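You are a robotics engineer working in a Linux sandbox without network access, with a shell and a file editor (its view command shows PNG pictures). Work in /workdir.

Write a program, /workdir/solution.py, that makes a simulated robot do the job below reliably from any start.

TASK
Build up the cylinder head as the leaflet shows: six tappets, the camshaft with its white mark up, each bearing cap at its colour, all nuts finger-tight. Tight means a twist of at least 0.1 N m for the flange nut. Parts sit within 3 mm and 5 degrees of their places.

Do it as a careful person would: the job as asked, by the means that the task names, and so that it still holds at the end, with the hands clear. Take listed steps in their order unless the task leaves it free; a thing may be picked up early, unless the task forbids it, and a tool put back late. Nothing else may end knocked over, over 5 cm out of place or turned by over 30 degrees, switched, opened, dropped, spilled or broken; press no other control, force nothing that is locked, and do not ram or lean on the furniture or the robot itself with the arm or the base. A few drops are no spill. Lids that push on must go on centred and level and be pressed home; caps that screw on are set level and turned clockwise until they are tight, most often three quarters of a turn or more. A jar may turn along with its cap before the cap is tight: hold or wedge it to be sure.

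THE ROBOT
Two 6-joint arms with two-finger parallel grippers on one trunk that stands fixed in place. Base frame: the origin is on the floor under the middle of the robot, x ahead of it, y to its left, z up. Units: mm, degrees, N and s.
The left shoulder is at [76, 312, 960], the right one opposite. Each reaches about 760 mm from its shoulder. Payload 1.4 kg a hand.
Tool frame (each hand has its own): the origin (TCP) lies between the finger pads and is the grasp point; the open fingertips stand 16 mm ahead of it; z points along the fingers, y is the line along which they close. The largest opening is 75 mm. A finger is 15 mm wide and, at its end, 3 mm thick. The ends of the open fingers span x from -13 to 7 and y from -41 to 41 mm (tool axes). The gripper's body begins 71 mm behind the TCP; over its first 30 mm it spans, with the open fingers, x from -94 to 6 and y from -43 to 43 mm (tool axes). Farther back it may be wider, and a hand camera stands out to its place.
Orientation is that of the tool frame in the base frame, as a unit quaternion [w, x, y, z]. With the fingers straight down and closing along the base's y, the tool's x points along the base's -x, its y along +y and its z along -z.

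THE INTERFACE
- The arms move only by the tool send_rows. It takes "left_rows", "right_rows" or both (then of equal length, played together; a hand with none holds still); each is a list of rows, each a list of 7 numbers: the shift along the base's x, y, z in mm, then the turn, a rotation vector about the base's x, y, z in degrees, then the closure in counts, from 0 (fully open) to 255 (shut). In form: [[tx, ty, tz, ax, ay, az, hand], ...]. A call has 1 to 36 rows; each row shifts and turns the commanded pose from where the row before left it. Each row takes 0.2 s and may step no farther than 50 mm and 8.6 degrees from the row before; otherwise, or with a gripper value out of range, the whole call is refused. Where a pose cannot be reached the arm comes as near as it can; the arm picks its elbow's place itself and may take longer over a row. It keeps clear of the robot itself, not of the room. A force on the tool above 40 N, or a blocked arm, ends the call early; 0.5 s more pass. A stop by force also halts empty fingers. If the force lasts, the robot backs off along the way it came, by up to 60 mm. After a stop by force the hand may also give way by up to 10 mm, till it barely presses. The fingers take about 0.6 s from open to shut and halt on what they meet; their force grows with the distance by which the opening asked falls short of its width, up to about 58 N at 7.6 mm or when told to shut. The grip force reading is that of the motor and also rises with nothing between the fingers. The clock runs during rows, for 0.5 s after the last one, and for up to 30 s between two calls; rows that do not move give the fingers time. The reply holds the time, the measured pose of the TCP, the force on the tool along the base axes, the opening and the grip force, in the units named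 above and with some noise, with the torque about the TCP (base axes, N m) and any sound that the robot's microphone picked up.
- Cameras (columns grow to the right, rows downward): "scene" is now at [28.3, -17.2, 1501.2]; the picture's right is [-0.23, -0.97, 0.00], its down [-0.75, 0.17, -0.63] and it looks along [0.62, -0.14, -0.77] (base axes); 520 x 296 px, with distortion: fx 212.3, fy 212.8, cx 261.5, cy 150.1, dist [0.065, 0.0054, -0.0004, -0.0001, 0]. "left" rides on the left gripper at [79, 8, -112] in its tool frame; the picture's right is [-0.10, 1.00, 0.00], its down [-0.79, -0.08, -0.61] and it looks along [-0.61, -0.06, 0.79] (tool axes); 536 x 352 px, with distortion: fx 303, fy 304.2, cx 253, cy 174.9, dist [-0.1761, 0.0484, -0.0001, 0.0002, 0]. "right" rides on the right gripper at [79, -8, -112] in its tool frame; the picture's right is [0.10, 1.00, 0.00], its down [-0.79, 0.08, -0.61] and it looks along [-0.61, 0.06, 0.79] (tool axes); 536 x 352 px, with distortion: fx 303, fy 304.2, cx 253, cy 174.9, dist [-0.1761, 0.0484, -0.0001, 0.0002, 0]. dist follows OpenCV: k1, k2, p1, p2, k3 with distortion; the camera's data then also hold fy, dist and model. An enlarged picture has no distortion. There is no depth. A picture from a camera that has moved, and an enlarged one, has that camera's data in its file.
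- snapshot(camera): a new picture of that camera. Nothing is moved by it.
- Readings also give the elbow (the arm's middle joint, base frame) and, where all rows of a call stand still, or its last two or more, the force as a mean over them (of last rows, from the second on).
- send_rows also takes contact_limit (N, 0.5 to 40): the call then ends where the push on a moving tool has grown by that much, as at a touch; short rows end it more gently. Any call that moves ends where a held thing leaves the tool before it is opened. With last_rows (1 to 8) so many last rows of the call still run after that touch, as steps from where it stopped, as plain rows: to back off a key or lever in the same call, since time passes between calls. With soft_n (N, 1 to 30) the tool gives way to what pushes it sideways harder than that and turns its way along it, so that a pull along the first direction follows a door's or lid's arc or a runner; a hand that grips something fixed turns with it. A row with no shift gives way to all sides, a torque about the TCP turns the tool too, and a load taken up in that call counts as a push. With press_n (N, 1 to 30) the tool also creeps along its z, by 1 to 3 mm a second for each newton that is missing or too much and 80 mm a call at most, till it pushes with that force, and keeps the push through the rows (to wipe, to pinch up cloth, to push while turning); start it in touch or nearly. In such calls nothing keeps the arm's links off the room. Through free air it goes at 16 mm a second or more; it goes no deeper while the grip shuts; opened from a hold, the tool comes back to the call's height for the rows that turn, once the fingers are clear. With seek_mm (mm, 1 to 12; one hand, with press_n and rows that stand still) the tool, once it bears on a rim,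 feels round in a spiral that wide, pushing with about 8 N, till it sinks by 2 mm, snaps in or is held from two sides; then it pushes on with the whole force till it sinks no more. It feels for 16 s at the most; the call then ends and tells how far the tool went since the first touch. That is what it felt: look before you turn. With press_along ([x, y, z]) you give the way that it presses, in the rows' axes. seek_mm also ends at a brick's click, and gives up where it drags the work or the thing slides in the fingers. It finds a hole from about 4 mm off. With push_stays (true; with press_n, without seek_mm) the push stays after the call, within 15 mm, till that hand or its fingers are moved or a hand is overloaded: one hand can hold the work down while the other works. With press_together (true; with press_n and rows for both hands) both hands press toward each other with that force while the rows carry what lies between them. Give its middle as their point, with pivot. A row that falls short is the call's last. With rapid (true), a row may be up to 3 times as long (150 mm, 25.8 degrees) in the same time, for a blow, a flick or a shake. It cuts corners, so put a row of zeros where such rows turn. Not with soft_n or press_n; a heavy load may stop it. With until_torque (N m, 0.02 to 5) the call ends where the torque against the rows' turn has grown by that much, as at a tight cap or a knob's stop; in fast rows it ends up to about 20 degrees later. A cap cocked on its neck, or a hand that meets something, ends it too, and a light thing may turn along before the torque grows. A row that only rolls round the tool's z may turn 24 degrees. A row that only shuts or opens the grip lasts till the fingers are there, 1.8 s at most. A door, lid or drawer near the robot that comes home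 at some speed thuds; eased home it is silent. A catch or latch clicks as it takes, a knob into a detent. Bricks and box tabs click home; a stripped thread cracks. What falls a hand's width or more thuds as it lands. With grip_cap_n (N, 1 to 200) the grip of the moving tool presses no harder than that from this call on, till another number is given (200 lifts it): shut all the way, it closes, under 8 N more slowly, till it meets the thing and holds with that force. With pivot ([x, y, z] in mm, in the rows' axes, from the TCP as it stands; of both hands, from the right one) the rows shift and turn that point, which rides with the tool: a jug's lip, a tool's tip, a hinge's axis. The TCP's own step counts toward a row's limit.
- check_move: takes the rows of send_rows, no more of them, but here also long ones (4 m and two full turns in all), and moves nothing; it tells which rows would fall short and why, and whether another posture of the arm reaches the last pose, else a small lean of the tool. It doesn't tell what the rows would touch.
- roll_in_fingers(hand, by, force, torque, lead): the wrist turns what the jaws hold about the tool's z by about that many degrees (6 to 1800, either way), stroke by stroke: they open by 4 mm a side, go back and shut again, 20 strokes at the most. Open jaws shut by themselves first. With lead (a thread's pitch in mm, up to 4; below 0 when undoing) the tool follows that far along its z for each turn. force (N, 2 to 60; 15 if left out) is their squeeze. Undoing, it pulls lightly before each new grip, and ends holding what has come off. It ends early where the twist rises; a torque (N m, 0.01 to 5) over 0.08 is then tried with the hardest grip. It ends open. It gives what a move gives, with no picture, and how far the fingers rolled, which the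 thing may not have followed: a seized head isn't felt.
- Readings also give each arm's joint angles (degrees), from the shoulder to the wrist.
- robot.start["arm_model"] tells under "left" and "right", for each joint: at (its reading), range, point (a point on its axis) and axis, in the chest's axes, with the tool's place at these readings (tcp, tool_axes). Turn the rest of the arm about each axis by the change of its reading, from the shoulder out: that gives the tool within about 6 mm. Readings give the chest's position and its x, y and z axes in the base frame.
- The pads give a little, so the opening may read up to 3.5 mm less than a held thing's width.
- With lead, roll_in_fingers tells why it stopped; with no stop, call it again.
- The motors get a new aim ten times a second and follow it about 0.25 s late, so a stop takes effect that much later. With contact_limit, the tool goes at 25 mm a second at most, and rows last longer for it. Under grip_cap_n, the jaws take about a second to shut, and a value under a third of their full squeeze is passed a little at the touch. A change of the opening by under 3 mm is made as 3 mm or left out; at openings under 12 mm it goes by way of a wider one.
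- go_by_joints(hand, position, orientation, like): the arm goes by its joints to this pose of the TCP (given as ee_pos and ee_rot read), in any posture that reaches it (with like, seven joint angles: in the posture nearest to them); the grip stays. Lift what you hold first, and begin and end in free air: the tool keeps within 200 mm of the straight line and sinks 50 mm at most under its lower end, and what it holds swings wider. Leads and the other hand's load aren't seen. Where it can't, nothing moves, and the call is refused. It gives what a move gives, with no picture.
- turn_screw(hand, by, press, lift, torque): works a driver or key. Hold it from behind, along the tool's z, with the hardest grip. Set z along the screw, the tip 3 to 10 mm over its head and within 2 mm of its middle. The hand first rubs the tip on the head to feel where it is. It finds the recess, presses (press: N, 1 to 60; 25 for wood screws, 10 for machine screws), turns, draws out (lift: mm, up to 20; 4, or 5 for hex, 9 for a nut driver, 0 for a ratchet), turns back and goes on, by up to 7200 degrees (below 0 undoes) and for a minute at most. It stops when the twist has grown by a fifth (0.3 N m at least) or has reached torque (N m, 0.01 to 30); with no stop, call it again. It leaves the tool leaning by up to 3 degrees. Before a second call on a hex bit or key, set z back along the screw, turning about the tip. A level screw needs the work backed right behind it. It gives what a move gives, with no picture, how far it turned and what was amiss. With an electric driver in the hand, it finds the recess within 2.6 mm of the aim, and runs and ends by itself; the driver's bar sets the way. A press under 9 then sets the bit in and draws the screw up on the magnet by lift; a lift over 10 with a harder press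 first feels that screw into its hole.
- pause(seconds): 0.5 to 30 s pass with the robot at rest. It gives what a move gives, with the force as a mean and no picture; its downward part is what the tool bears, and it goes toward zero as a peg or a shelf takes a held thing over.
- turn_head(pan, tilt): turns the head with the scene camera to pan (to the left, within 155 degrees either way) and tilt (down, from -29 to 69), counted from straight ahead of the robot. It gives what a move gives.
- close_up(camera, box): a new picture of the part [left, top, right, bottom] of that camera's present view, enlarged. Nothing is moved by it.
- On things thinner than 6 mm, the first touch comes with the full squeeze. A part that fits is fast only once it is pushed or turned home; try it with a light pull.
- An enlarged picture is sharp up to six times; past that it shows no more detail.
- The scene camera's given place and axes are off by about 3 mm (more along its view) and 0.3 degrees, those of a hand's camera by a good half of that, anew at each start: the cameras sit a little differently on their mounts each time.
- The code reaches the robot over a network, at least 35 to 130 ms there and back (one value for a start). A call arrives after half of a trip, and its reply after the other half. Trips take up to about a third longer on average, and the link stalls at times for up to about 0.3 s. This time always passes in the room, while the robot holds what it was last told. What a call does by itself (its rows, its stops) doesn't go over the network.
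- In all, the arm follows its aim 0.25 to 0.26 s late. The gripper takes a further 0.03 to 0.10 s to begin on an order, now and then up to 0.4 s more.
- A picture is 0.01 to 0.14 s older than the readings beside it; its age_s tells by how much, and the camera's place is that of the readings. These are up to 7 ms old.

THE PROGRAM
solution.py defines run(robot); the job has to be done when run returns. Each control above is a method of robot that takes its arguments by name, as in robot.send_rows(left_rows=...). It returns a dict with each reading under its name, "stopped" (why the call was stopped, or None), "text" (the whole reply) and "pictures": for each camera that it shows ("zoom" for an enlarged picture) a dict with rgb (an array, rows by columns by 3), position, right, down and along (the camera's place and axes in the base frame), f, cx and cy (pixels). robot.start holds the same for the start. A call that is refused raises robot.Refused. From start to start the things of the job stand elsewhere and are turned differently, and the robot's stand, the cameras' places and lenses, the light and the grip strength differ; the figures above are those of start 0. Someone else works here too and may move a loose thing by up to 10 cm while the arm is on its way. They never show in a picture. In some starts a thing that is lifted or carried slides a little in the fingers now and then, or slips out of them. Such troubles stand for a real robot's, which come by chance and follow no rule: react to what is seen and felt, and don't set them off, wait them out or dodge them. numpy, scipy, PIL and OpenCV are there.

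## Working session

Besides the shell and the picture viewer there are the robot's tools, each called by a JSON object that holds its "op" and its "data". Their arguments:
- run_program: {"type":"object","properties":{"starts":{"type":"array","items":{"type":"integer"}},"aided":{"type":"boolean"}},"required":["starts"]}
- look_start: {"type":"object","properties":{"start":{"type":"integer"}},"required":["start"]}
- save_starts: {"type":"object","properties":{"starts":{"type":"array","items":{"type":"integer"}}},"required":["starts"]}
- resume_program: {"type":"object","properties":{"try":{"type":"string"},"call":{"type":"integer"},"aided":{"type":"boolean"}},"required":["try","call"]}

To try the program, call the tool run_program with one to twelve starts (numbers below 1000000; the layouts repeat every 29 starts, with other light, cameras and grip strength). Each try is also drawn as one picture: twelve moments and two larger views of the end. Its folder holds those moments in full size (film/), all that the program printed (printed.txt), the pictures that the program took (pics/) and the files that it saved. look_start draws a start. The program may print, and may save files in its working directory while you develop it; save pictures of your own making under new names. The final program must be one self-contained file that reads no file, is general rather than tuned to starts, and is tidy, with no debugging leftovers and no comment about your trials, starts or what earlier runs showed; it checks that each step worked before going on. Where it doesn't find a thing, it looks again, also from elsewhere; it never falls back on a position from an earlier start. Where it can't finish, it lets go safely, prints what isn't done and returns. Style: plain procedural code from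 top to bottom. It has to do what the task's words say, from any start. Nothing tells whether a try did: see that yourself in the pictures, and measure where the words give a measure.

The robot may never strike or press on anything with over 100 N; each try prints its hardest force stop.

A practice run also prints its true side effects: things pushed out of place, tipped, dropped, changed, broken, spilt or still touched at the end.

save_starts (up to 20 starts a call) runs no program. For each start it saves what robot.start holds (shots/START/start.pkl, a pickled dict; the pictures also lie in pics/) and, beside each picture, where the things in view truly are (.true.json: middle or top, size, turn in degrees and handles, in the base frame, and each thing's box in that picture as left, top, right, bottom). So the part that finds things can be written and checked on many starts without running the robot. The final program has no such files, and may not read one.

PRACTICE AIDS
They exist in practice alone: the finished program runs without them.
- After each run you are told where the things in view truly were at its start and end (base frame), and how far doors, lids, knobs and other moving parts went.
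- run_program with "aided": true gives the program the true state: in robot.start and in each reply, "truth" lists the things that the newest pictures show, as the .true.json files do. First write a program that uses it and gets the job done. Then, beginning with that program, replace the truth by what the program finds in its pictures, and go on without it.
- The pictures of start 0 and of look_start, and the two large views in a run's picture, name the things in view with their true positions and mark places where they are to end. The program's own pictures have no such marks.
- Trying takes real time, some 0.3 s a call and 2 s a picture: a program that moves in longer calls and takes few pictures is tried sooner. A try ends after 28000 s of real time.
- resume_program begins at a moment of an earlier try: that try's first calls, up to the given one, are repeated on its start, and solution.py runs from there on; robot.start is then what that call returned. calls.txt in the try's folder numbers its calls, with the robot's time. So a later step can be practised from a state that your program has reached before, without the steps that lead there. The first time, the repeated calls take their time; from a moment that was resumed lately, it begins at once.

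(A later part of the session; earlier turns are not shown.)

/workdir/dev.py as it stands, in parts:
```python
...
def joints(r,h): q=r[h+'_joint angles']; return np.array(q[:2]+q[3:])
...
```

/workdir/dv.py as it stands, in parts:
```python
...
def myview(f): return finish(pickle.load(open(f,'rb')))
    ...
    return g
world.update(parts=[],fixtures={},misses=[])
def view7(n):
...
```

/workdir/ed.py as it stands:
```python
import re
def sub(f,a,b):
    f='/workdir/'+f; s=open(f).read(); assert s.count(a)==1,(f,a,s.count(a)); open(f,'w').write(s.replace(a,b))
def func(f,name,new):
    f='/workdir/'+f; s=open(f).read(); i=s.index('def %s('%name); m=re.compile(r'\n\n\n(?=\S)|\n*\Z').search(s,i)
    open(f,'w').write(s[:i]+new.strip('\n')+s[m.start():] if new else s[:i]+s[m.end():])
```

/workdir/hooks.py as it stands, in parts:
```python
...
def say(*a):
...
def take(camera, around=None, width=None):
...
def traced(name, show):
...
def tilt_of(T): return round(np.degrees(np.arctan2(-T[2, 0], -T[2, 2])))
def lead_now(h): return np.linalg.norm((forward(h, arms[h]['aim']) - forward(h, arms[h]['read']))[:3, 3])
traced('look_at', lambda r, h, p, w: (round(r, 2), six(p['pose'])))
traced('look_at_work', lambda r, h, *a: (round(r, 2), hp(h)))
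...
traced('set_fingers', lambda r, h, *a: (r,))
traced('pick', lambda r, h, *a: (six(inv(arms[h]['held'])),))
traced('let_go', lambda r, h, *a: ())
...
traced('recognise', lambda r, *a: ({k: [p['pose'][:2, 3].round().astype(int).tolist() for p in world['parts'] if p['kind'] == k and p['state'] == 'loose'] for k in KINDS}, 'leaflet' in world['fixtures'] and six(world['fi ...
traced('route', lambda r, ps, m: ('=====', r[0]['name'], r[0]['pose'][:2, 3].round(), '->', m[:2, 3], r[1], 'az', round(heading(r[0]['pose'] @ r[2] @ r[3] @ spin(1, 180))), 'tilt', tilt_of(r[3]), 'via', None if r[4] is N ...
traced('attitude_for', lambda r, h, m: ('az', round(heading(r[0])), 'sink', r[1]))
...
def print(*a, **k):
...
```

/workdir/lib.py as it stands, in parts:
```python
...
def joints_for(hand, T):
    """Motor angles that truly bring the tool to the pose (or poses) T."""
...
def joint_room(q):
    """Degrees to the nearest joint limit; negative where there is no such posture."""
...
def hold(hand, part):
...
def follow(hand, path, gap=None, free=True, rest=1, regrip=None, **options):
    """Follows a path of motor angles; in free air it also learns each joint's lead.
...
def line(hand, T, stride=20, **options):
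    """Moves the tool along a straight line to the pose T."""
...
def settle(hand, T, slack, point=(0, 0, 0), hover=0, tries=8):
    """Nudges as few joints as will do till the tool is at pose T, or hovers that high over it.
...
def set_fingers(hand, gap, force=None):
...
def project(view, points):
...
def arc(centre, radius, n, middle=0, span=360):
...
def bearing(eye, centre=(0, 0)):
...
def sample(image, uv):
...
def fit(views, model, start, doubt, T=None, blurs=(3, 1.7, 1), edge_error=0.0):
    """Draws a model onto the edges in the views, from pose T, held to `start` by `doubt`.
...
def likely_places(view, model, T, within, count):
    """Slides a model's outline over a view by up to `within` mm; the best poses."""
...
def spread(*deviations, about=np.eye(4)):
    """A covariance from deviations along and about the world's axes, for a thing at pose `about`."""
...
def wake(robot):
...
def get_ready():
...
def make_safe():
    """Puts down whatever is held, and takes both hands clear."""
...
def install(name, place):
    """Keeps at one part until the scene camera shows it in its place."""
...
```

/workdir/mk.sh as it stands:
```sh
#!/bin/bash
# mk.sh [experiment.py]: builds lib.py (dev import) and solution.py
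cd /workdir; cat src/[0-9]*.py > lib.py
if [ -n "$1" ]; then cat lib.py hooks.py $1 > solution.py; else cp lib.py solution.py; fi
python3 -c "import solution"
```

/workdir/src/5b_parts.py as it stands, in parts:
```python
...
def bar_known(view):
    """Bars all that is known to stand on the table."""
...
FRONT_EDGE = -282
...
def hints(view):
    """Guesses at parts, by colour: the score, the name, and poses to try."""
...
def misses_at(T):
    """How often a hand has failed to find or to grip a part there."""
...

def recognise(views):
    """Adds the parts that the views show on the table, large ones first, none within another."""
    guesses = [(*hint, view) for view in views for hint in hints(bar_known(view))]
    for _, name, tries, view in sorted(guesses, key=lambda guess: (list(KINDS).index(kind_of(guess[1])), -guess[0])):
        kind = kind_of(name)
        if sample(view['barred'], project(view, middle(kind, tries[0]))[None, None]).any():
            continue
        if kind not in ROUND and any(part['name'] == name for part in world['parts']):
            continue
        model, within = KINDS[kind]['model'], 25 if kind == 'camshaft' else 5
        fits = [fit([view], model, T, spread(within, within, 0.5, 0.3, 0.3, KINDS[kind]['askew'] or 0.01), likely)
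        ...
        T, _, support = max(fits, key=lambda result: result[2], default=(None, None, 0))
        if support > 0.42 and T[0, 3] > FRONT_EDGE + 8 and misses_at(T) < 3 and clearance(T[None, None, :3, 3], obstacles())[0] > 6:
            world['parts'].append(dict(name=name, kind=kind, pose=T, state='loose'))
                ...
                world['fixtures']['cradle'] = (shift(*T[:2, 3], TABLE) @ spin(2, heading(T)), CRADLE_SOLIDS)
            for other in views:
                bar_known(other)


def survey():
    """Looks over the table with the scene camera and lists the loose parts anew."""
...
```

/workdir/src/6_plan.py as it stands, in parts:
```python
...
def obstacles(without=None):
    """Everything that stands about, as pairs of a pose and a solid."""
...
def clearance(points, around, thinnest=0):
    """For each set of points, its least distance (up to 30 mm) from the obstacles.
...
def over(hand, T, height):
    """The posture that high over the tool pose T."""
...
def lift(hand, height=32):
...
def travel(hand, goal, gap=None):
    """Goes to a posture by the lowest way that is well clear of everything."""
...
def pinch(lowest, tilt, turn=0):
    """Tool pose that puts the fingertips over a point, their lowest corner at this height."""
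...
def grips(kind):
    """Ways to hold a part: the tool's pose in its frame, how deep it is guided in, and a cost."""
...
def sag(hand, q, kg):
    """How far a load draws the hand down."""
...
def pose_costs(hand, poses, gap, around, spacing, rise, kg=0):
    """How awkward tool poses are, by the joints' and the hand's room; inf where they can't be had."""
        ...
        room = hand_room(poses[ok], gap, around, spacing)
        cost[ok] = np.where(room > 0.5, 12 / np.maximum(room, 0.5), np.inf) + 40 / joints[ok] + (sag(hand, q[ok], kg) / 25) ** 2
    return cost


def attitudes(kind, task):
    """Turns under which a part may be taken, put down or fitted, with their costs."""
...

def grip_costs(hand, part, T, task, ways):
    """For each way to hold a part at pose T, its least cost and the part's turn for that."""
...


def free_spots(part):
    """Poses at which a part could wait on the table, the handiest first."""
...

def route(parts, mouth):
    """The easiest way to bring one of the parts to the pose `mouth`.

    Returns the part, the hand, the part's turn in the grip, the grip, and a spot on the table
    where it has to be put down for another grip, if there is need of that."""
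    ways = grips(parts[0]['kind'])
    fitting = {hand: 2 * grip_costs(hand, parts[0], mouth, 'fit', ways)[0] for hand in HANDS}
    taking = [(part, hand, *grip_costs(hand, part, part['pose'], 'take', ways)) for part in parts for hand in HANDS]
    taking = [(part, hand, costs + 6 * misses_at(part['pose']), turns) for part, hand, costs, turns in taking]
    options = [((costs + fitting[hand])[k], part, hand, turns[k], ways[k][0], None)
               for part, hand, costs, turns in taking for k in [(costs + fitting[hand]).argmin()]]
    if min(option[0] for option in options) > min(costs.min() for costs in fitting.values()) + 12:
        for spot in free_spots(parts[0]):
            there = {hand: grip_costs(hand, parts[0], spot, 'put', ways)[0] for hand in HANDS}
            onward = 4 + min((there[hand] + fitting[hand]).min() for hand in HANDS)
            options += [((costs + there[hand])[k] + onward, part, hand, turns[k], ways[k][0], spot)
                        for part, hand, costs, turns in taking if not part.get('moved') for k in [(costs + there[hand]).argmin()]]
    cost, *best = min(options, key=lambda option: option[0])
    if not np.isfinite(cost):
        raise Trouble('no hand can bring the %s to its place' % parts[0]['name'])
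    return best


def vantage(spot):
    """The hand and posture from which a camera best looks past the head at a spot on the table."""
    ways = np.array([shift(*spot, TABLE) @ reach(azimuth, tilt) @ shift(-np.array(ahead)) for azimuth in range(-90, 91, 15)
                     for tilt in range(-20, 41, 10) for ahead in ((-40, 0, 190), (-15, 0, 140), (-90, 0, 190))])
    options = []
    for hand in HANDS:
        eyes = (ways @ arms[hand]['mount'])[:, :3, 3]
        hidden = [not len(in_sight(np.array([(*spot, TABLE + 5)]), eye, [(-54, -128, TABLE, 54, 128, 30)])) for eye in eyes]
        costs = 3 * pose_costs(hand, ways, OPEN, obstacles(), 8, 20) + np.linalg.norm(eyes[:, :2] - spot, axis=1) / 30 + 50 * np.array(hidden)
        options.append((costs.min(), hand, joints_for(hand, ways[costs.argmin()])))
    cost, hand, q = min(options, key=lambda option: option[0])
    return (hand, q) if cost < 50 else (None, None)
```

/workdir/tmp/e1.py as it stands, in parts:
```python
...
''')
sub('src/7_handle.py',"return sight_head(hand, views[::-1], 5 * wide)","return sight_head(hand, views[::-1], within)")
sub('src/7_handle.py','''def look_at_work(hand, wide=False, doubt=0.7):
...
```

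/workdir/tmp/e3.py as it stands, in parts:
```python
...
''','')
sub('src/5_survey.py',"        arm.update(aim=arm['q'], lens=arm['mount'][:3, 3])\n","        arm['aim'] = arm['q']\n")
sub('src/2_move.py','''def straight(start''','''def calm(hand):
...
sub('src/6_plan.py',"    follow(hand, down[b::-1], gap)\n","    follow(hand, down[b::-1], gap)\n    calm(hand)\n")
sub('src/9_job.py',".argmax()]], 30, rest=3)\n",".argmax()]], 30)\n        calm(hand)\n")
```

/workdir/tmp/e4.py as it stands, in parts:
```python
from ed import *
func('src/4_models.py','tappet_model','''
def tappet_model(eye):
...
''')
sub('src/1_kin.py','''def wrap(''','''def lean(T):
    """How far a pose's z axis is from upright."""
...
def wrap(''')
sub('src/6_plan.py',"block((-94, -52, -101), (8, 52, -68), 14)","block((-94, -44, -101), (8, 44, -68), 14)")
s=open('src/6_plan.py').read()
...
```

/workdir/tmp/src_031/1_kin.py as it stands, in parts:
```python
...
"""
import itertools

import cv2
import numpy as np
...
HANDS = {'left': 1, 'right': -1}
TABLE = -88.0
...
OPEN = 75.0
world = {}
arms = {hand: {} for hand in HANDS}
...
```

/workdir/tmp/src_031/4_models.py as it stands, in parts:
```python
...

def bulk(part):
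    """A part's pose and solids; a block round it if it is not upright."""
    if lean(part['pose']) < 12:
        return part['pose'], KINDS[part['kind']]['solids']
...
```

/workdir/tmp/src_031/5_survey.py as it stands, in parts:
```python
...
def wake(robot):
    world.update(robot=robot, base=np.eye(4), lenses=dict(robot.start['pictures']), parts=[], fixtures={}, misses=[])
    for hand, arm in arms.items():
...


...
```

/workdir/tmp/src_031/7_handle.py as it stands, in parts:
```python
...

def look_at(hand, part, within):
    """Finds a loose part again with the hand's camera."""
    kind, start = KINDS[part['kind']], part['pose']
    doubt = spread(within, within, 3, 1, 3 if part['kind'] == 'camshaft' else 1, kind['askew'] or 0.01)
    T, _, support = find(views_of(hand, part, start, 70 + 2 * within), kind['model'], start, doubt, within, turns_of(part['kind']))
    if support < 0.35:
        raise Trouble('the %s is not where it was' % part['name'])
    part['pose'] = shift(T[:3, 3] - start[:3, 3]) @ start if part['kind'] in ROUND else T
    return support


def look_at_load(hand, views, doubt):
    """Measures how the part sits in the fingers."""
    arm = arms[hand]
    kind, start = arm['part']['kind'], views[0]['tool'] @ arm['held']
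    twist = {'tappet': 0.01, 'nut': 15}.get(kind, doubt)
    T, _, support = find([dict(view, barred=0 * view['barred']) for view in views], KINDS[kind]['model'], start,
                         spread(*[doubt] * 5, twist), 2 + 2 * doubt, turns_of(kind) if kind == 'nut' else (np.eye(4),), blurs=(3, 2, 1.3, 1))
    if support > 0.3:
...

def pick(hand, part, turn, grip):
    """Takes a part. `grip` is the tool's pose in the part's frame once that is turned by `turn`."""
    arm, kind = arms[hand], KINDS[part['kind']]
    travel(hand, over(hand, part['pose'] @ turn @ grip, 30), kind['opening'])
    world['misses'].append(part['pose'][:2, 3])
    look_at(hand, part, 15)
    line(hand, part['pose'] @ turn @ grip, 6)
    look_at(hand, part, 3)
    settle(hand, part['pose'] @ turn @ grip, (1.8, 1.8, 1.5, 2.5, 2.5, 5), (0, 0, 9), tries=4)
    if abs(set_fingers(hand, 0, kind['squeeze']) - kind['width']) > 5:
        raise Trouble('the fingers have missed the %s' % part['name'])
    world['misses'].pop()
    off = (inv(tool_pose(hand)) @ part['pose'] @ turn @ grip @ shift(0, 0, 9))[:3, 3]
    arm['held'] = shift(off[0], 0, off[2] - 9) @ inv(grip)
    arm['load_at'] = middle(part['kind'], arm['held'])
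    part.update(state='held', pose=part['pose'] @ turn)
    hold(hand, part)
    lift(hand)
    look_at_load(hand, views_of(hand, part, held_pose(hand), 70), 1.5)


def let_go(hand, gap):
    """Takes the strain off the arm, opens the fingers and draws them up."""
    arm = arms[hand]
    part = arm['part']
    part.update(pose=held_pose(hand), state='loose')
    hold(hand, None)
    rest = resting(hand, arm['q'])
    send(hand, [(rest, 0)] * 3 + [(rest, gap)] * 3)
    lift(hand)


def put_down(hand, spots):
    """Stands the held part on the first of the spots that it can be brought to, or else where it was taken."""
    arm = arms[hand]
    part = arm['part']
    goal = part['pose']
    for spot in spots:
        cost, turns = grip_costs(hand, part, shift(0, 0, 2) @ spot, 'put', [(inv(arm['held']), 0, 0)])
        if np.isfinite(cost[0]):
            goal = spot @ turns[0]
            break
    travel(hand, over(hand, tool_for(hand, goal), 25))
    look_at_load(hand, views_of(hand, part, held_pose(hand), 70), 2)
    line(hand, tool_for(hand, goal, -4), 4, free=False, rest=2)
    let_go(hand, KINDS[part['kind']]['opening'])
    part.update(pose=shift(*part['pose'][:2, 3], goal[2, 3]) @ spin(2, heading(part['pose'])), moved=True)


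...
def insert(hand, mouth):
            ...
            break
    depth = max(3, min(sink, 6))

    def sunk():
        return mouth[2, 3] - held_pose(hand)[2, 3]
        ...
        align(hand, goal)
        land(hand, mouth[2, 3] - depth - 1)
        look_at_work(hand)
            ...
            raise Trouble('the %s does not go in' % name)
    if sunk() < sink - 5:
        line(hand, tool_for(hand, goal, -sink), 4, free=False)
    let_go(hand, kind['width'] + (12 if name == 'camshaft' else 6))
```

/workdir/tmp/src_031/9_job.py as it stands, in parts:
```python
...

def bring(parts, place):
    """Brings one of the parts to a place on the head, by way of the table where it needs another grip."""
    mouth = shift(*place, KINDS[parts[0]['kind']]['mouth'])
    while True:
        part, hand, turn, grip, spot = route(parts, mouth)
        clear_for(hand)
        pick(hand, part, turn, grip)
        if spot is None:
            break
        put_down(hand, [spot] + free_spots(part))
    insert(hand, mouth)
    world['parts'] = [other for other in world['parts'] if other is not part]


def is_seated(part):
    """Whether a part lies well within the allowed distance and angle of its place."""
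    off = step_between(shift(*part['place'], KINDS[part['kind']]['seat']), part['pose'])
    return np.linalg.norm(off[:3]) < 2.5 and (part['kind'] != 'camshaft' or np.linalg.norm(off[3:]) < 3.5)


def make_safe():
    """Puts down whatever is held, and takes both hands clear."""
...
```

```bash
cd /workdir && cat > tmp/e.py <<'E'
from ed import *
# ---- models
sub('src/4_models.py','''def bulk(part):
    """A part's pose and solids; a block round it if it is not upright."""
    if lean(part['pose']) < 12:''','''def stands(part):
    return lean(part['pose']) < 12


def floor_of(part):
    return apply(part['pose'], hull(part['kind']))[:, 2].min()


def bulk(part):
    """A part's pose and solids; a block round it if it is not upright."""
    if stands(part):''')
sub('src/5_survey.py',"misses=[])","misses=[], failures=[])")
# ---- parts
sub('src/5b_parts.py','''def recognise(views):''','''def lie_of(kind, view, at, within):
    """The likeliest pose of a small part that lies somehow on a level face near a point of it, and its support."""
    model, fits = KINDS[kind]['model'], []
    for rest in rests(kind):
        start = shift(at) @ rest
        doubt = spread(within, within, 2, 3, 3, 10, about=start) + spread(0, 0, 0, 0, 0, 20 * (kind == 'nut'))
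        fits += [fit([view], model, start, doubt, T, (4, 2.5, 1.5, 1)) for T in likely_places(view, model, start, within, 1)]
    return max(fits, key=lambda result: result[2], default=(None, None, 0))[::2]


def end_for_end(view, T, expected):
    """A tappet's pose T or its reverse. The closed end looks even and the hollow end mottled, where one shows."""
    eye = apply(inv(T), view['pose'][:3, 3])
    end, reverse = 24 * (eye[2] > 12), T[:3, 2] @ expected[:3, 2] < 0
    if abs(eye[2] - 12) - 12 > 0.25 * np.linalg.norm(eye):
        face = np.vstack([arc((0, 0, end), radius, 4 * radius)[:, :3] for radius in range(1, 10)])
        shade = np.log(sample(view['rgb'], project(view, apply(T, face))[None])[0].mean(1) + 0.03)
        plane = np.c_[face[:, :2], np.ones(len(face))]
        reverse = (np.std(shade - plane @ np.linalg.lstsq(plane, shade, rcond=None)[0]) > 0.13) == (end > 0)
    return T @ shift(0, 0, 24) @ spin(0, 180) if reverse else T


def missing():
    """The names of the parts that the job needs and that are not accounted for."""
    return list(Counter(name for name, _ in STEPS) - Counter(part['name'] for part in world['parts']))


def is_new(kind, T):
    """Whether a part found on the table at pose T is worth listing."""
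    at = np.array([*middle(kind, T)[:2], TABLE])
    return at[0] > FRONT_EDGE + 8 and misses_at(T) < 3 and clearance(at[None, None], obstacles())[0] > 6


def is_barred(view, point):
    return sample(view['barred'], project(view, point)[None, None]).any()


def find_fallen(name, guesses):
    """Adds a part that lies on its side or upside down, at one of the hints that nothing else accounts for."""
    kind, spots = kind_of(name), []
    for _, hinted, tries, view in sorted(guesses, key=lambda guess: -guess[0]):
        at = middle(kind_of(hinted), tries[0])
        if hinted != 'camshaft' and (hinted == 'nut') == (kind == 'nut') and not is_barred(view, at) and is_new(kind_of(hinted), tries[0]):
            spots += [(view['camera'], at)] * all(np.linalg.norm(at - other) > 12 for _, other in spots)
    found = [lie_of(kind, bar_known(take(camera, at, 130)), (*at[:2], TABLE), 24 if kind == 'cap' else 10) for camera, at in spots[:5]]
    found = [(T, support) for T, support in found if support > 0.4 and is_new(kind, T)]
    if found:
        world['parts'].append(dict(name=name, kind=kind, pose=max(found, key=lambda result: result[1])[0], state='loose'))


def recognise(views):''')
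sub('src/5b_parts.py','''        if sample(view['barred'], project(view, middle(kind, tries[0]))[None, None]).any():
            continue
        if kind not in ROUND and any(part['name'] == name for part in world['parts']):
            continue
''','''        if is_barred(view, middle(kind, tries[0])) or name not in missing() + [kind] * (kind in ROUND and name in wanted):
            continue
''')
sub('src/5b_parts.py','''    guesses = [(*hint, view) for view in views for hint in hints(bar_known(view))]
''','''    guesses, wanted = [(*hint, view) for view in views for hint in hints(bar_known(view))], missing()
''')
sub('src/5b_parts.py',"if support > 0.42 and T[0, 3] > FRONT_EDGE + 8 and misses_at(T) < 3 and clearance(T[None, None, :3, 3], obstacles())[0] > 6:","if support > 0.42 and is_new(kind, T):")
sub('src/5b_parts.py','''            for other in views:
                bar_known(other)
''','''            for other in views:
                bar_known(other)
    for name in set(missing()) - {'camshaft'}:
        find_fallen(name, guesses)
''')
sub('src/1_kin.py','import itertools\n','import itertools\nfrom collections import Counter\n')
# ---- plan
sub('src/6_plan.py','''        cost[ok] = np.where(room > 0.5, 12 / np.maximum(room, 0.5), np.inf) + 40 / joints[ok] + (sag(hand, q[ok], kg) / 25) ** 2
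    return cost''','''        cost[ok] = np.where(room > 0.5, 12 / np.maximum(room, 0.5), np.inf) + 40 / joints[ok] + (sag(hand, q[ok], kg) / 25) ** 2
    for other, failed in world['failures']:
        cost += 10 * (other == hand) * (np.linalg.norm((poses - failed) * (1, 1, 1, 0.015), axis=(-1, -2)) < 0.5)
    return cost''')
func('src/6_plan.py','grip_costs','''
def width_of(kind, grip):
    """How wide a part is between the fingers, and how wide they open to take it."""
    width = np.abs(grip[:3, 1]) @ (66, 12, 16) if kind == 'cap' else KINDS[kind]['width']
    return width, min(OPEN, width + KINDS[kind]['opening'] - KINDS[kind]['width'])


def grip_costs(hand, part, T, task, ways):
    """For each way to hold a part at pose T, its least cost and the part's turn for that."""
    kg, (turns, extra) = KINDS[part['kind']]['kg'], attitudes(part['kind'], task)
    turned = shift(T[:3, 3]) @ turns @ shift(-T[:3, 3]) @ T
    poses = np.array([shift(0, 0, -sink * (task == 'fit')) @ turned @ grip for grip, sink, _ in ways])
    width, opening = width_of(part['kind'], ways[0][0])
    if task == 'fit':
        cost = pose_costs(hand, poses, width, obstacles(part), 2, 20, kg) + extra + [[way[2]] for way in ways]
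    else:
        cost = pose_costs(hand, poses, opening, obstacles(part), 6, 25, kg) + extra
    return cost.min(1), inv(T) @ turned[cost.argmin(1)]
''')
func('src/6_plan.py','route','''
def route(parts, mouth):
    """The easiest way to bring one of the standing parts to the pose `mouth`, if there is any.

    Returns the part, the hand, the part's turn in the grip, the grip, and spots on the table
    where it has to be put down for another grip, if there is need of that."""
    if not parts:
        return None
    ways = grips(parts[0]['kind'])
    fitting = {hand: 2 * grip_costs(hand, parts[0], mouth, 'fit', ways)[0] for hand in HANDS}
    taking = [(part, hand, *grip_costs(hand, part, part['pose'], 'take', ways)) for part in parts for hand in HANDS]
    taking = [(part, hand, costs + 6 * misses_at(part['pose']), turns) for part, hand, costs, turns in taking]
    options = [((costs + fitting[hand])[k], part, hand, turns[k], ways[k][0], [])
               for part, hand, costs, turns in taking for k in [(costs + fitting[hand]).argmin()]]
    if min(option[0] for option in options) > min(costs.min() for costs in fitting.values()) + 12:
        spots = free_spots(parts[0])
        for spot in spots:
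            there = {hand: grip_costs(hand, parts[0], spot, 'put', ways)[0] for hand in HANDS}
            onward = 4 + min((there[hand] + fitting[hand]).min() for hand in HANDS)
            options += [((costs + there[hand])[k] + onward, part, hand, turns[k], ways[k][0], [spot] + spots)
                        for part, hand, costs, turns in taking if not part.get('moved') for k in [(costs + there[hand]).argmin()]]
    cost, *best = min(options, key=lambda option: option[0])
    return best if np.isfinite(cost) else None


# A fallen part is set upright by taking it with the hand tilted one way and letting it go with the hand tilted the other.
TIPS = np.arange(-40, 56, 5)


def still_to_do(kind, T):
    """The cost of what is left to do to a part that is let go in pose T."""
    return np.interp(lean(T), (0, 35, 60, 90, 120, 180), (0, 10, 45, 40, 55, 80)) + 60 * np.abs(T[..., 2, 0]) * (kind == 'cap')


def rescue(parts):
    """Like route, but takes a part in any way, so as to leave it on a free spot as nearly upright as can be."""
    options = []
    for part, hand in itertools.product(parts, HANDS):
        kind, T = part['kind'], part['pose']
        at = apply(T, (0, 0, 3)) if kind == 'nut' else middle(kind, T)
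        lowest = np.maximum(floor_of(part) + 1.5, at[2] - 5.6 * (np.cos(np.radians(TIPS)) + np.abs(np.sin(np.radians(TIPS)))))
        tilted = np.array([pinch(low, tilt) for low, tilt in zip(lowest, TIPS)])
        on_end = kind in ROUND and not 30 < lean(T) < 150
        for azimuth in bearing(T[:2, 0 if on_end or kind == 'cap' else 2]) + np.arange(0, 360, 5 if on_end else 90):
            poses = shift(*at[:2], 0) @ spin(2, azimuth) @ tilted
            costs = pose_costs(hand, poses, width_of(kind, inv(T) @ poses[0])[1], obstacles(part), 4, 25)
            costs += still_to_do(kind, reach(0, TIPS[:-2, None]) @ inv(poses) @ T).min(0)
            options.append((costs.min() + 6 * misses_at(T), part, hand, np.eye(4), inv(T) @ poses[costs.argmin()]))
    cost, *best = min(options, key=lambda option: option[0], default=(np.inf,))
    return best + [free_spots(best[0])] if np.isfinite(cost) else None


def laid(kind, held, tilt):
    """The pose of a held part when the hand, at this tilt, lowers it onto a level face at the origin."""
    T = reach(0, tilt) @ held
    lowest = min(apply(T, hull(kind))[:, 2].min(), -pinch(1, tilt)[2, 3])
    return shift(*-middle(kind, T)[:2], -lowest) @ T


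def landing(hand, spots):
    """The best pose in which to let the held part go, the first spot being the best; else where it was taken."""
    part, held = arms[hand]['part'], arms[hand]['held']
    least, best = np.inf, part['pose']
    for T, (rank, spot) in itertools.product([np.eye(4)] + [laid(part['kind'], held, tilt) for tilt in TIPS], enumerate(spots)):
        extra = still_to_do(part['kind'], T) + 2 * (lean(T) > 0) + min(6 * rank, 6 + rank / 10)
        if extra < least - 2:
            costs, turns = grip_costs(hand, part, shift(0, 0, 2) @ spot @ T, 'put', [(inv(held), 0, 0)])
            if costs[0] + extra < least:
                least, best = costs[0] + extra, spot @ T @ turns[0]
    return best
''')
# ---- handle
func('src/7_handle.py','look_at','''
def look_at(hand, part, within):
    """Finds a loose part again with the hand's camera. Tells whether it lies as it was thought to."""
    kind, start = part['kind'], part['pose']
    views = views_of(hand, part, start, 70 + 2 * within)
    doubt = spread(within, within, 3, 1, 1, KINDS[kind]['askew'] if stands(part) else 8, about=start)
    doubt += spread(0, 0, 0, 0, 3 * (kind == 'camshaft'), 20 * (kind == 'nut') + 0.01)
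    T, _, support = find(views, KINDS[kind]['model'], start, doubt, within, turns_of(kind))
    if within > 5 and kind != 'camshaft':
        other, better = lie_of(kind, views[0], (*middle(kind, start)[:2], floor_of(part)), within)
        T, support = (other, better) if better > support + 0.06 else (T, support)
    if support < 0.32:
        raise Trouble('the %s is not where it was' % part['name'])
    if within > 5 and kind == 'tappet':
        T = end_for_end(views[0], T, start)
    part['pose'] = T @ spin(2, -heading(inv(start) @ T) * (kind in ROUND))
    return np.linalg.norm(step_between(start, part['pose'])[3:]) < 16
''')
func('src/7_handle.py','pick','''
def pick(hand, part, turn, grip):
    """Takes a part, unless it turns out to lie otherwise than was thought.

    `grip` is the tool's pose in the part's frame once that is turned by `turn`."""
    arm, (width, opening) = arms[hand], width_of(part['kind'], grip)
    slack, pads = (1.8, 1.8, 1.5, 2.5, 2.5, 5), (0, 0, 9)
    travel(hand, over(hand, part['pose'] @ turn @ grip, 30), opening)
    world['misses'].append(part['pose'][:2, 3])
    if not look_at(hand, part, 15):
        world['misses'].pop()
        return False
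    if opening < width + 14:
        line(hand, shift(0, 0, 22) @ part['pose'] @ turn @ grip, 6)
        look_at(hand, part, 3)
        settle(hand, part['pose'] @ turn @ grip, (1.5, 1.5, 3, 3, 3, 3), pads, 22, 4)
        land(hand, pads, apply(part['pose'] @ turn @ grip, pads)[2])
    else:
        line(hand, part['pose'] @ turn @ grip, 6)
    look_at(hand, part, 3)
    settle(hand, part['pose'] @ turn @ grip, slack, pads, tries=4)
    if abs(set_fingers(hand, 0, KINDS[part['kind']]['squeeze']) - width) > 5:
        world['failures'].append((hand, tool_pose(hand)))
        raise Trouble('the fingers have missed the %s' % part['name'])
    world['misses'].pop()
    off = apply(inv(tool_pose(hand)) @ part['pose'] @ turn @ grip, pads) - pads
    arm['held'] = shift(off * (1, 0, 1)) @ inv(grip)
    arm['load_at'] = middle(part['kind'], arm['held'])
    part.update(state='held', pose=part['pose'] @ turn)
    hold(hand, part)
    lift(hand)
    look_at_load(hand, views_of(hand, part, held_pose(hand), 70), 1.5)
    return True
''')
func('src/7_handle.py','put_down','''
def put_down(hand, spots):
    """Sets the held part down on one of the spots."""
    arm = arms[hand]
    part, goal = arm['part'], landing(hand, spots)
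    level = TABLE if goal is not part['pose'] else goal[2, 3]
    travel(hand, over(hand, tool_for(hand, goal), 25))
    look_at_load(hand, views_of(hand, part, held_pose(hand), 70), 2)
    line(hand, tool_for(hand, goal, -4), 4, free=False, rest=2)
    let_go(hand, width_of(part['kind'], inv(arm['held']))[1])
    part['moved'] = True
    if lean(goal) < 40:
        part['pose'] = shift(*part['pose'][:2, 3], level) @ spin(2, heading(part['pose']))
''')
func('src/7_handle.py','land','''
def land(hand, point, height):
    """Lowers a point of the tool toward a height by the shoulder alone; the other joints stay stuck."""
    arm = arms[hand]
    change = np.eye(6)[1] * (height - apply(tool_pose(hand), point)[2]) / jacobian(hand, arm['q'], point)[2, 1]
    follow(hand, [arm['q'] + change * k / 4 for k in range(1, 5)], free=False, rest=2)
''')
sub('src/7_handle.py',"land(hand, mouth[2, 3] - depth - 1)","land(hand, arm['held'][:3, 3], mouth[2, 3] - depth - 1)")
sub('src/7_handle.py','''    depth = max(3, min(sink, 6))
''','''    depth = max(3, min(sink, 6))
    world['failures'].append((hand, tool_for(hand, goal)))
''')
sub('src/7_handle.py','''    if sunk() < sink - 5:
''','''    world['failures'].pop()
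    if sunk() < sink - 5:
''')
func('src/9_job.py','bring','''
def bring(parts, place):
    """Brings one of the parts to a place on the head, by way of the table where it needs another grip."""
    mouth = shift(*place, KINDS[parts[0]['kind']]['mouth'])
    for _ in range(12):
        plan = (rescue([part for part in parts if not stands(part)]) or route([part for part in parts if stands(part)], mouth)
                or rescue([part for part in parts if part['kind'] != 'camshaft' and not part.get('moved')]))
        if not plan:
            break
        part, hand, turn, grip, spots = plan
        clear_for(hand)
        if not pick(hand, part, turn, grip):
            continue
        if spots:
            put_down(hand, spots)
            continue
        insert(hand, mouth)
        world['parts'] = [other for other in world['parts'] if other is not part]
        return
    raise Trouble('no hand can bring the %s to its place' % parts[0]['name'])
''')
# ---- hooks
sub('hooks.py',"traced('look_at', lambda r, h, p, w: (round(r, 2), six(p['pose'])))","""_find = find
def find(*a, **k):
    r = _find(*a, **k); world['support'] = r[2]; return r
traced('look_at', lambda r, h, p, w: (r, round(world['support'], 2), middle(p['kind'], p['pose']), 'lean', round(lean(p['pose']))))
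traced('lie_of', lambda r, k, v, at, w: (k, v['n'], np.round(at), round(r[1], 2), r[0] is not None and round(lean(r[0]))))
traced('landing', lambda r, h, s: (r[:3, 3], 'lean', round(lean(r)), 'tilt', tilt_of(spin(2, -heading(tool_for(h, r) @ spin(1, 180))) @ tool_for(h, r))))""")
s=open('hooks.py').read(); i=s.index("traced('route'"); j=s.index('\n',i)
s=s[:i]+"""def show_plan(r, ps, m=np.eye(4)):
    if not r: return ('none',)
    G = r[0]['pose'] @ r[2] @ r[3]; az = np.degrees(np.arctan2(-G[0, 1], G[1, 1]))
    return ('=====', r[0]['name'], r[0]['pose'][:2, 3].round(), *['lean %d' % lean(r[0]['pose'])] * (not stands(r[0])), '->', m[:2, 3], r[1], 'az', round(az), 'tilt', tilt_of(spin(2, -az) @ G), 'via', r[4][0][:2, 3].round() if r[4] else None)
traced('route', show_plan)
_rescue = rescue
def rescue(ps):
    r = _rescue(ps)
    if ps: say('route', *show_plan(r, ps), 'RESCUE')
    return r"""+s[j:]
s=s.replace("traced('pick', lambda r, h, *a: (six(inv(arms[h]['held'])),))","traced('pick', lambda r, h, *a: (r and six(inv(arms[h]['held'])),))")
open('hooks.py','w').write(s)
E
python3 tmp/e.py; ./mk.sh exp_0.py; sed -i "s/world.update(parts=\[\],fixtures={},misses=\[\])/world.update(parts=[],fixtures={},misses=[],failures=[])/" dv.py
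cat > tmp/a.py <<'E'
# offline: first looks of upright parts must stay upright
from dv import *
import re,time
for run in sorted(glob.glob('runs/031*')+glob.glob('runs/028*')):
    kind=None; first=False; out={}
    for l in open(run+'/say.txt'):
        w=l.split()
        if len(w)>2 and w[1]=='route': kind=kind_of(l.split('=====')[1].split('[')[0].strip()); first=True
        elif len(w)>2 and w[1]=='look_at' and first and kind!='camshaft':
            first=False; x=[float(a) for a in re.findall(r'-?\d+\.?\d*(?:e-?\d+)?',l.split('look_at')[1])]; T=pose(x[1:7]); v=myview(run+'/my/%04d.pkl'%int(w[0][1:-1]))
            o,s=lie_of(kind,v,(*T[:2,3],T[2,3]),15); flag=''
            if s>x[0]+0.06 and lean(o)>16: flag='!%s:%d'%(w[0],lean(o))
            if kind=='tappet' and lean(end_for_end(v,T,T))>90: flag+='FLIP%s'%w[0]
            out.setdefault(kind,[]).append('%d/%d%s'%(100*x[0],100*s,flag))
    print(run[5:],{k:' '.join(v) for k,v in out.items()},flush=True)
E
cd /workdir; PYTHONPATH=/workdir python3 tmp/a.py 2>&1 | cut -c1-600
```

```text
Traceback (most recent call last):
  File "/workdir/tmp/a.py", line 2, in <module>
    from dv import *
  File "/workdir/dv.py", line 2, in <module>
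    import lib; from lib import *
    ^^^^^^^^^^
  File "/workdir/lib.py", line 9, in <module>
    import cv2
ModuleNotFoundError: No module named 'cv2'
```

```bash
cd /workdir; PYTHONPATH=$PYTHONPATH:/workdir python3 tmp/a.py 2>&1 | cut -c1-600
```

```text
028_start29 {'tappet': '56/56 46/45 50/50 39/40 55/55 42/48![270]:179 50/51 45/45'}
028_start32 {'tappet': '50/53 61/60 53/53 53/52 54/50 57/60 50/50 59/61 57/60', 'cap': '63/62 67/66 56/56 61/61', 'nut': '66/65 69/69 70/70 63/62 76/75 64/64'}
028_start37 {'tappet': '55/57 56/55 44/45 49/49 51/52 52/52'}
028_start40 {'tappet': '55/55 64/63 57/62 50/49 45/46 56/56 50/53 56/56', 'cap': '65/64 66/63 67/66', 'nut': '61/61 61/60 61/60 65/65 66/65 61/60'}
031_start60 {'tappet': '61/60 51/51 54/55 47/48 56/55 53/53 66/66', 'cap': '67/67 62/62 71/70', 'nut': '56/57 72/72 61/60 60/60 64/63 60/60'}
031_start62 {'tappet': '63/63 55/55 56/58 48/48 54/54 50/53 52/39', 'cap': '67/39 70/71 66/66 68/68', 'nut': '65/65 75/75 70/69 60/60 65/64 69/68'}
031_start65 {'tappet': '56/57 53/54 67/69 68/70 71/71 70/70 48/47 67/68 71/70 57/58 71/71 69/71 67/67 73/72 71/72 71/71 70/70 61/61'}
031_start70 {'tappet': '47/46 51/50 50/52 47/47 46/47 48/49 47/47 49/49 54/54 52/52', 'cap': '56/56 63/62 57/57 63/45', 'nut': '53/53 53/52 57/57 57/57 52/52 57/58'}
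```

```bash
cd /workdir && python3 - <<'E'
from ed import *
sub('src/5b_parts.py',"for T in likely_places(view, model, start, within, 1)]","for T in likely_places(view, model, start, within, 2)]")
E
cat > exp_r.py <<'E'


_pick = pick
rng = np.random.default_rng(int(time.time() * 1000) % 100000)
def pick(hand, part, turn, grip):
    r = _pick(hand, part, turn, grip)
    if r and world.pop('drop', False):
        at = held_pose(hand)[:2, 3]
        goal = shift(*(np.array([-130, 0.4 * at[1]]) - at) * rng.uniform(0.3, 0.8), rng.uniform(50, 110)) @ tool_pose(hand)
        q = joints_for(hand, goal)
        if joint_room(q) > 3: travel(hand, q)
        else: lift(hand, 80)
        say('NOTE drop at', held_pose(hand)[:3, 3].round()); hold(hand, None)
        set_fingers(hand, arms[hand]['gap'] + 8); world['robot'].pause(seconds=2); set_fingers(hand, 0)
        raise Trouble('forced slip')
    return r
def tighten(part): pass
_seated = is_seated
def is_seated(part): return part['kind'] == 'nut' or _seated(part)
def run(robot):
    wake(robot); get_ready()
    for k in (0, 1, 2, 8, 9, 10, 11, 14):
        world['drop'] = True
        try: install(*STEPS[k])
        except Trouble as e: print('Giving up', e); make_safe()
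        survey()
E
./mk.sh exp_r.py
```

```text
(no output)
```

{"op": "run_program", "data": {"starts": [66,71,78,76]}}

```text
start 66: the program ran to its end; ended at 1638 s after 1128 calls; force stops 0; side effects: none; picture: runs/032_start66/film.png
truly, at the start (base frame, mm): bucket tappet middle [451.0, 184.0, 752.0], turned 103.0 degrees; bucket tappet middle [517.0, 289.0, 752.0], turned 39.0 degrees; bucket tappet middle [456.0, 293.0, 752.0], turned -44.0 degrees; bucket tappet middle [558.0, 168.0, 752.0], turned 116.0 degrees; bucket tappet middle [581.0, 319.0, 752.0], turned -53.0 degrees; camshaft middle [258.0, -293.0, 775.0], turned -90.0 degrees; red-marked bearing cap middle [352.0, -386.0, 749.0], turned 31.0 degrees; yellow-marked bearing cap middle [538.0, -508.0, 749.0], turned -5.0 degrees; blue-marked bearing cap middle [461.0, -276.0, 749.0], turned 83.0 degrees; flange nut middle [322.0, -27.0, 745.0], turned -120.0 degrees; flange nut middle [235.0, 70.0, 745.0], turned -31.0 degrees; flange nut middle [230.0, 210.0, 745.0], turned 108.0 degrees; flange nut middle [339.0, 65.0, 745.0], turned 106.0 degrees; flange nut middle [398.0, 270.0, 745.0], turned 70.0 degrees; flange nut middle [316.0, 268.0, 745.0], turned -36.0 degrees; camshaft cradle middle [258.0, -307.0, 757.0], turned -90.0 degrees
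truly, at the end (base frame, mm): bucket tappet middle [475.0, 50.0, 828.0], turned 75.0 degrees; bucket tappet middle [475.0, -30.0, 828.0], turned -80.0 degrees; bucket tappet middle [475.0, 10.0, 828.0], turned 52.0 degrees; bucket tappet middle [412.0, 105.0, 758.0], turned 114.0 degrees; bucket tappet middle [455.0, 235.0, 752.0], turned -142.0 degrees; camshaft middle [258.0, -293.0, 775.0], turned -90.0 degrees; red-marked bearing cap middle [351.0, -388.0, 749.0], turned 28.0 degrees; yellow-marked bearing cap middle [347.0, -335.0, 749.0], turned -113.0 degrees; blue-marked bearing cap middle [424.0, -248.0, 749.0], turned -95.0 degrees; flange nut middle [499.0, -50.0, 886.0], turned -179.0 degrees; flange nut middle [499.0, -130.0, 886.0], turned -91.0 degrees; flange nut middle [451.0, -50.0, 886.0], turned 61.0 degrees; flange nut middle [398.0, 270.0, 745.0], turned 70.0 degrees; flange nut middle [316.0, 268.0, 745.0], turned -36.0 degrees; camshaft cradle middle [258.0, -307.0, 757.0], turned -90.0 degrees
At the tappet: forced slip
At the tappet: forced slip
At the tappet: the tappet has slipped out
At the tappet: forced slip
At the yellow cap: forced slip
At the yellow cap: no hand can bring the yellow cap to its place
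At the yellow cap: no yellow cap is to be found
At the yellow cap: the yellow cap is not where it was
Giving up the yellow cap could not be fitted
At the blue cap: forced slip
At the blue cap: the fingers have missed the blue cap
At the blue cap: the fingers have missed the blue cap
At the blue cap: no hand can bring the blue cap to its place
At the blue cap: the blue cap is not where it was
At the blue cap: the fingers have missed the blue cap
Giving up the blue cap could not be fitted
At the nut: forced slip
At the nut: forced slip
At the nut: forced slip

start 71: the program ran to its end; ended at 1663 s after 1206 calls; force stops 0; side effects: none; picture: runs/032_start71/film.png
truly, at the start (base frame, mm): bucket tappet middle [447.0, 144.0, 752.0], turned 144.0 degrees; bucket tappet middle [471.0, 242.0, 752.0], turned 84.0 degrees; bucket tappet middle [397.0, 339.0, 752.0], turned -128.0 degrees; bucket tappet middle [601.0, 17.0, 752.0], turned -43.0 degrees; bucket tappet middle [609.0, 199.0, 752.0], turned -130.0 degrees; bucket tappet middle [402.0, 223.0, 752.0], turned -19.0 degrees; camshaft middle [282.0, -229.0, 775.0], turned -90.0 degrees; red-marked bearing cap middle [416.0, -483.0, 749.0], turned 97.0 degrees; yellow-marked bearing cap middle [593.0, -432.0, 749.0], turned -113.0 degrees; blue-marked bearing cap middle [429.0, -274.0, 749.0], turned -116.0 degrees; flange nut middle [355.0, -25.0, 745.0], turned -45.0 degrees; flange nut middle [286.0, 211.0, 745.0], turned -112.0 degrees; flange nut middle [402.0, 270.0, 745.0], turned 23.0 degrees; flange nut middle [340.0, -73.0, 745.0], turned -142.0 degrees; flange nut middle [251.0, -12.0, 745.0], turned -12.0 degrees; flange nut middle [348.0, 221.0, 745.0], turned -168.0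 degrees
truly, at the end (base frame, mm): bucket tappet middle [387.0, 27.0, 753.0], turned -93.0 degrees; bucket tappet middle [475.0, 50.0, 828.0], turned -46.0 degrees; bucket tappet middle [475.0, 10.0, 828.0], turned 153.0 degrees; bucket tappet middle [601.0, 17.0, 752.0], turned -43.0 degrees; bucket tappet middle [475.0, -30.0, 828.0], turned -50.0 degrees; bucket tappet middle [402.0, 223.0, 752.0], turned -19.0 degrees; camshaft middle [282.0, -229.0, 775.0], turned -90.0 degrees; red-marked bearing cap middle [416.0, -483.0, 749.0], turned 97.0 degrees; yellow-marked bearing cap middle [429.0, -395.0, 749.0], turned 85.0 degrees; blue-marked bearing cap middle [384.0, -201.0, 752.0], turned 180.0 degrees; flange nut middle [499.0, -50.0, 886.0], turned -119.0 degrees; flange nut middle [499.0, -130.0, 886.0], turned -129.0 degrees; flange nut middle [402.0, 270.0, 745.0], turned 23.0 degrees; flange nut middle [313.0, -102.0, 745.0], turned -125.0 degrees; flange nut middle [451.0, -50.0, 886.0], turned -61.0 degrees; flange nut middle [348.0, 221.0, 745.0], turned -168.0 degrees
At the tappet: forced slip
At the tappet: forced slip
At the tappet: the tappet has slipped out
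At the tappet: the tappet has slipped out
At the tappet: the tappet has slipped out
At the tappet: forced slip
At the tappet: the tappet does not go in
At the tappet: the tappet has slipped out
At the yellow cap: forced slip
At the yellow cap: the yellow cap is not where it was
At the yellow cap: no hand can bring the yellow cap to its place
At the yellow cap: no hand can bring the yellow cap to its place
Giving up the yellow cap could not be fitted
At the blue cap: forced slip
At the blue cap: the fingers have missed the blue cap
At the blue cap: no hand can bring the blue cap to its place
At the blue cap: no hand can bring the blue cap to its place
At the blue cap: no blue cap is to be found
At the blue cap: the fingers have missed the blue cap
Giving up the blue cap could not be fitted
At the nut: the nut is not where it was
At the nut: forced slip
At the nut: forced slip
At the nut: forced slip

start 78: the program ran to its end; ended at 997 s after 800 calls; force stops 0; side effects: none; picture: runs/032_start78/film.png
truly, at the start (base frame, mm): bucket tappet middle [312.0, 22.0, 752.0], turned -106.0 degrees; bucket tappet middle [515.0, 145.0, 752.0], turned -108.0 degrees; bucket tappet middle [371.0, 288.0, 752.0], turned -179.0 degrees; bucket tappet middle [535.0, -66.0, 752.0], turned 167.0 degrees; bucket tappet middle [556.0, 244.0, 752.0], turned 64.0 degrees; bucket tappet middle [506.0, 256.0, 752.0], turned 69.0 degrees; camshaft middle [234.0, -358.0, 775.0], turned -105.0 degrees; red-marked bearing cap middle [473.0, -354.0, 749.0], turned -125.0 degrees; yellow-marked bearing cap middle [482.0, -434.0, 749.0], turned -63.0 degrees; blue-marked bearing cap middle [345.0, -336.0, 749.0], turned 0.0 degrees; flange nut middle [303.0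, 142.0, 745.0], turned -117.0 degrees; flange nut middle [281.0, 82.0, 745.0], turned -165.0 degrees; flange nut middle [258.0, 303.0, 745.0], turned -179.0 degrees; flange nut middle [223.0, 10.0, 745.0], turned 29.0 degrees; flange nut middle [232.0, 118.0, 745.0], turned 97.0 degrees; flange nut middle [386.0, 220.0, 745.0], turned 60.0 degrees
truly, at the end (base frame, mm): bucket tappet middle [425.0, -80.0, 828.0], turned -77.0 degrees; bucket tappet middle [425.0, 0.0, 828.0], turned 152.0 degrees; bucket tappet middle [319.0, -56.0, 752.0], turned 129.0 degrees; bucket tappet middle [535.0, -66.0, 752.0], turned 167.0 degrees; bucket tappet middle [556.0, 244.0, 752.0], turned 64.0 degrees; bucket tappet middle [425.0, -40.0, 828.0], turned -12.0 degrees; camshaft middle [234.0, -358.0, 775.0], turned -105.0 degrees; red-marked bearing cap middle [473.0, -354.0, 749.0], turned -125.0 degrees; yellow-marked bearing cap middle [425.0, -100.0, 864.0], turned -89.0 degrees; blue-marked bearing cap middle [320.0, -258.0, 749.0], turned 131.0 degrees; flange nut middle [401.0, -100.0, 886.0], turned -173.0 degrees; flange nut middle [449.0, -100.0, 886.0], turned 121.0 degrees; flange nut middle [258.0, 303.0, 745.0], turned -179.0 degrees; flange nut middle [223.0, 10.0, 745.0], turned 29.0 degrees; flange nut middle [449.0, -180.0, 886.0], turned 5.0 degrees; flange nut middle [386.0, 220.0, 745.0], turned 60.0 degrees
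At the tappet: forced slip
At the tappet: forced slip
At the tappet: forced slip
At the yellow cap: forced slip
At the blue cap: forced slip
At the blue cap: no hand can bring the blue cap to its place
At the blue cap: no hand can bring the blue cap to its place
At the blue cap: no hand can bring the blue cap to its place
At the blue cap: no hand can bring the blue cap to its place
At the blue cap: no hand can bring the blue cap to its place
At the blue cap: no hand can bring the blue cap to its place
At the blue cap: no hand can bring the blue cap to its place
At the blue cap: no hand can bring the blue cap to its place
At the blue cap: no hand can bring the blue cap to its place
At the blue cap: no hand can bring the blue cap to its place
At the blue cap: no hand can bring the blue cap to its place
At the blue cap: no hand can bring the blue cap to its place
At the blue cap: no hand can bring the blue cap to its place
At the blue cap: no hand can bring the blue cap to its place
At the blue cap: no hand can bring the blue cap to its place
Giving up the blue cap could not be fitted
At the nut: forced slip
At the nut: forced slip
At the nut: forced slip

start 76: the program ran to its end; ended at 1046 s after 717 calls; force stops 0; side effects: none; picture: runs/032_start76/film.png
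truly, at the start (base frame, mm): bucket tappet middle [543.0, 214.0, 752.0], turned 176.0 degrees; bucket tappet middle [438.0, 318.0, 752.0], turned 23.0 degrees; bucket tappet middle [419.0, 391.0, 752.0], turned -117.0 degrees; bucket tappet middle [615.0, 228.0, 752.0], turned 111.0 degrees; bucket tappet middle [536.0, 324.0, 752.0], turned -104.0 degrees; bucket tappet middle [627.0, 352.0, 752.0], turned 2.0 degrees; camshaft middle [331.0, -279.0, 775.0], turned -84.0 degrees; red-marked bearing cap middle [575.0, -311.0, 749.0], turned -14.0 degrees; yellow-marked bearing cap middle [431.0, -288.0, 749.0], turned 72.0 degrees; blue-marked bearing cap middle [570.0, -176.0, 749.0], turned 123.0 degrees; flange nut middle [300.0, 45.0, 745.0], turned -173.0 degrees; flange nut middle [343.0, 145.0, 745.0], turned -54.0 degrees; flange nut middle [268.0, 239.0, 745.0], turned -86.0 degrees; flange nut middle [296.0, 122.0, 745.0], turned -114.0 degrees; flange nut middle [323.0, 242.0, 745.0], turned -54.0 degrees; flange nut middle [370.0, 366.0, 745.0], turned 148.0 degrees
truly, at the end (base frame, mm): bucket tappet middle [475.0, 20.0, 828.0], turned 126.0 degrees; bucket tappet middle [475.0, 100.0, 828.0], turned 72.0 degrees; bucket tappet middle [475.0, 60.0, 828.0], turned 152.0 degrees; bucket tappet middle [615.0, 228.0, 752.0], turned 111.0 degrees; bucket tappet middle [455.0, 231.0, 752.0], turned -103.0 degrees; bucket tappet middle [627.0, 352.0, 752.0], turned 2.0 degrees; camshaft middle [331.0, -279.0, 775.0], turned -84.0 degrees; red-marked bearing cap middle [588.0, -312.0, 749.0], turned 14.0 degrees; yellow-marked bearing cap middle [475.0, 0.0, 864.0], turned 90.0 degrees; blue-marked bearing cap middle [475.0, -80.0, 864.0], turned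 -90.0 degrees; flange nut middle [300.0, 45.0, 745.0], turned -173.0 degrees; flange nut middle [499.0, 0.0, 886.0], turned -87.0 degrees; flange nut middle [268.0, 239.0, 745.0], turned -86.0 degrees; flange nut middle [499.0, -80.0, 886.0], turned -131.0 degrees; flange nut middle [323.0, 242.0, 745.0], turned -54.0 degrees; flange nut middle [451.0, 0.0, 886.0], turned 50.0 degrees
At the tappet: forced slip
At the tappet: forced slip
At the tappet: forced slip
At the yellow cap: forced slip
At the yellow cap: the yellow cap is not where it was
At the blue cap: forced slip
At the nut: forced slip
At the nut: forced slip
At the nut: forced slip
```

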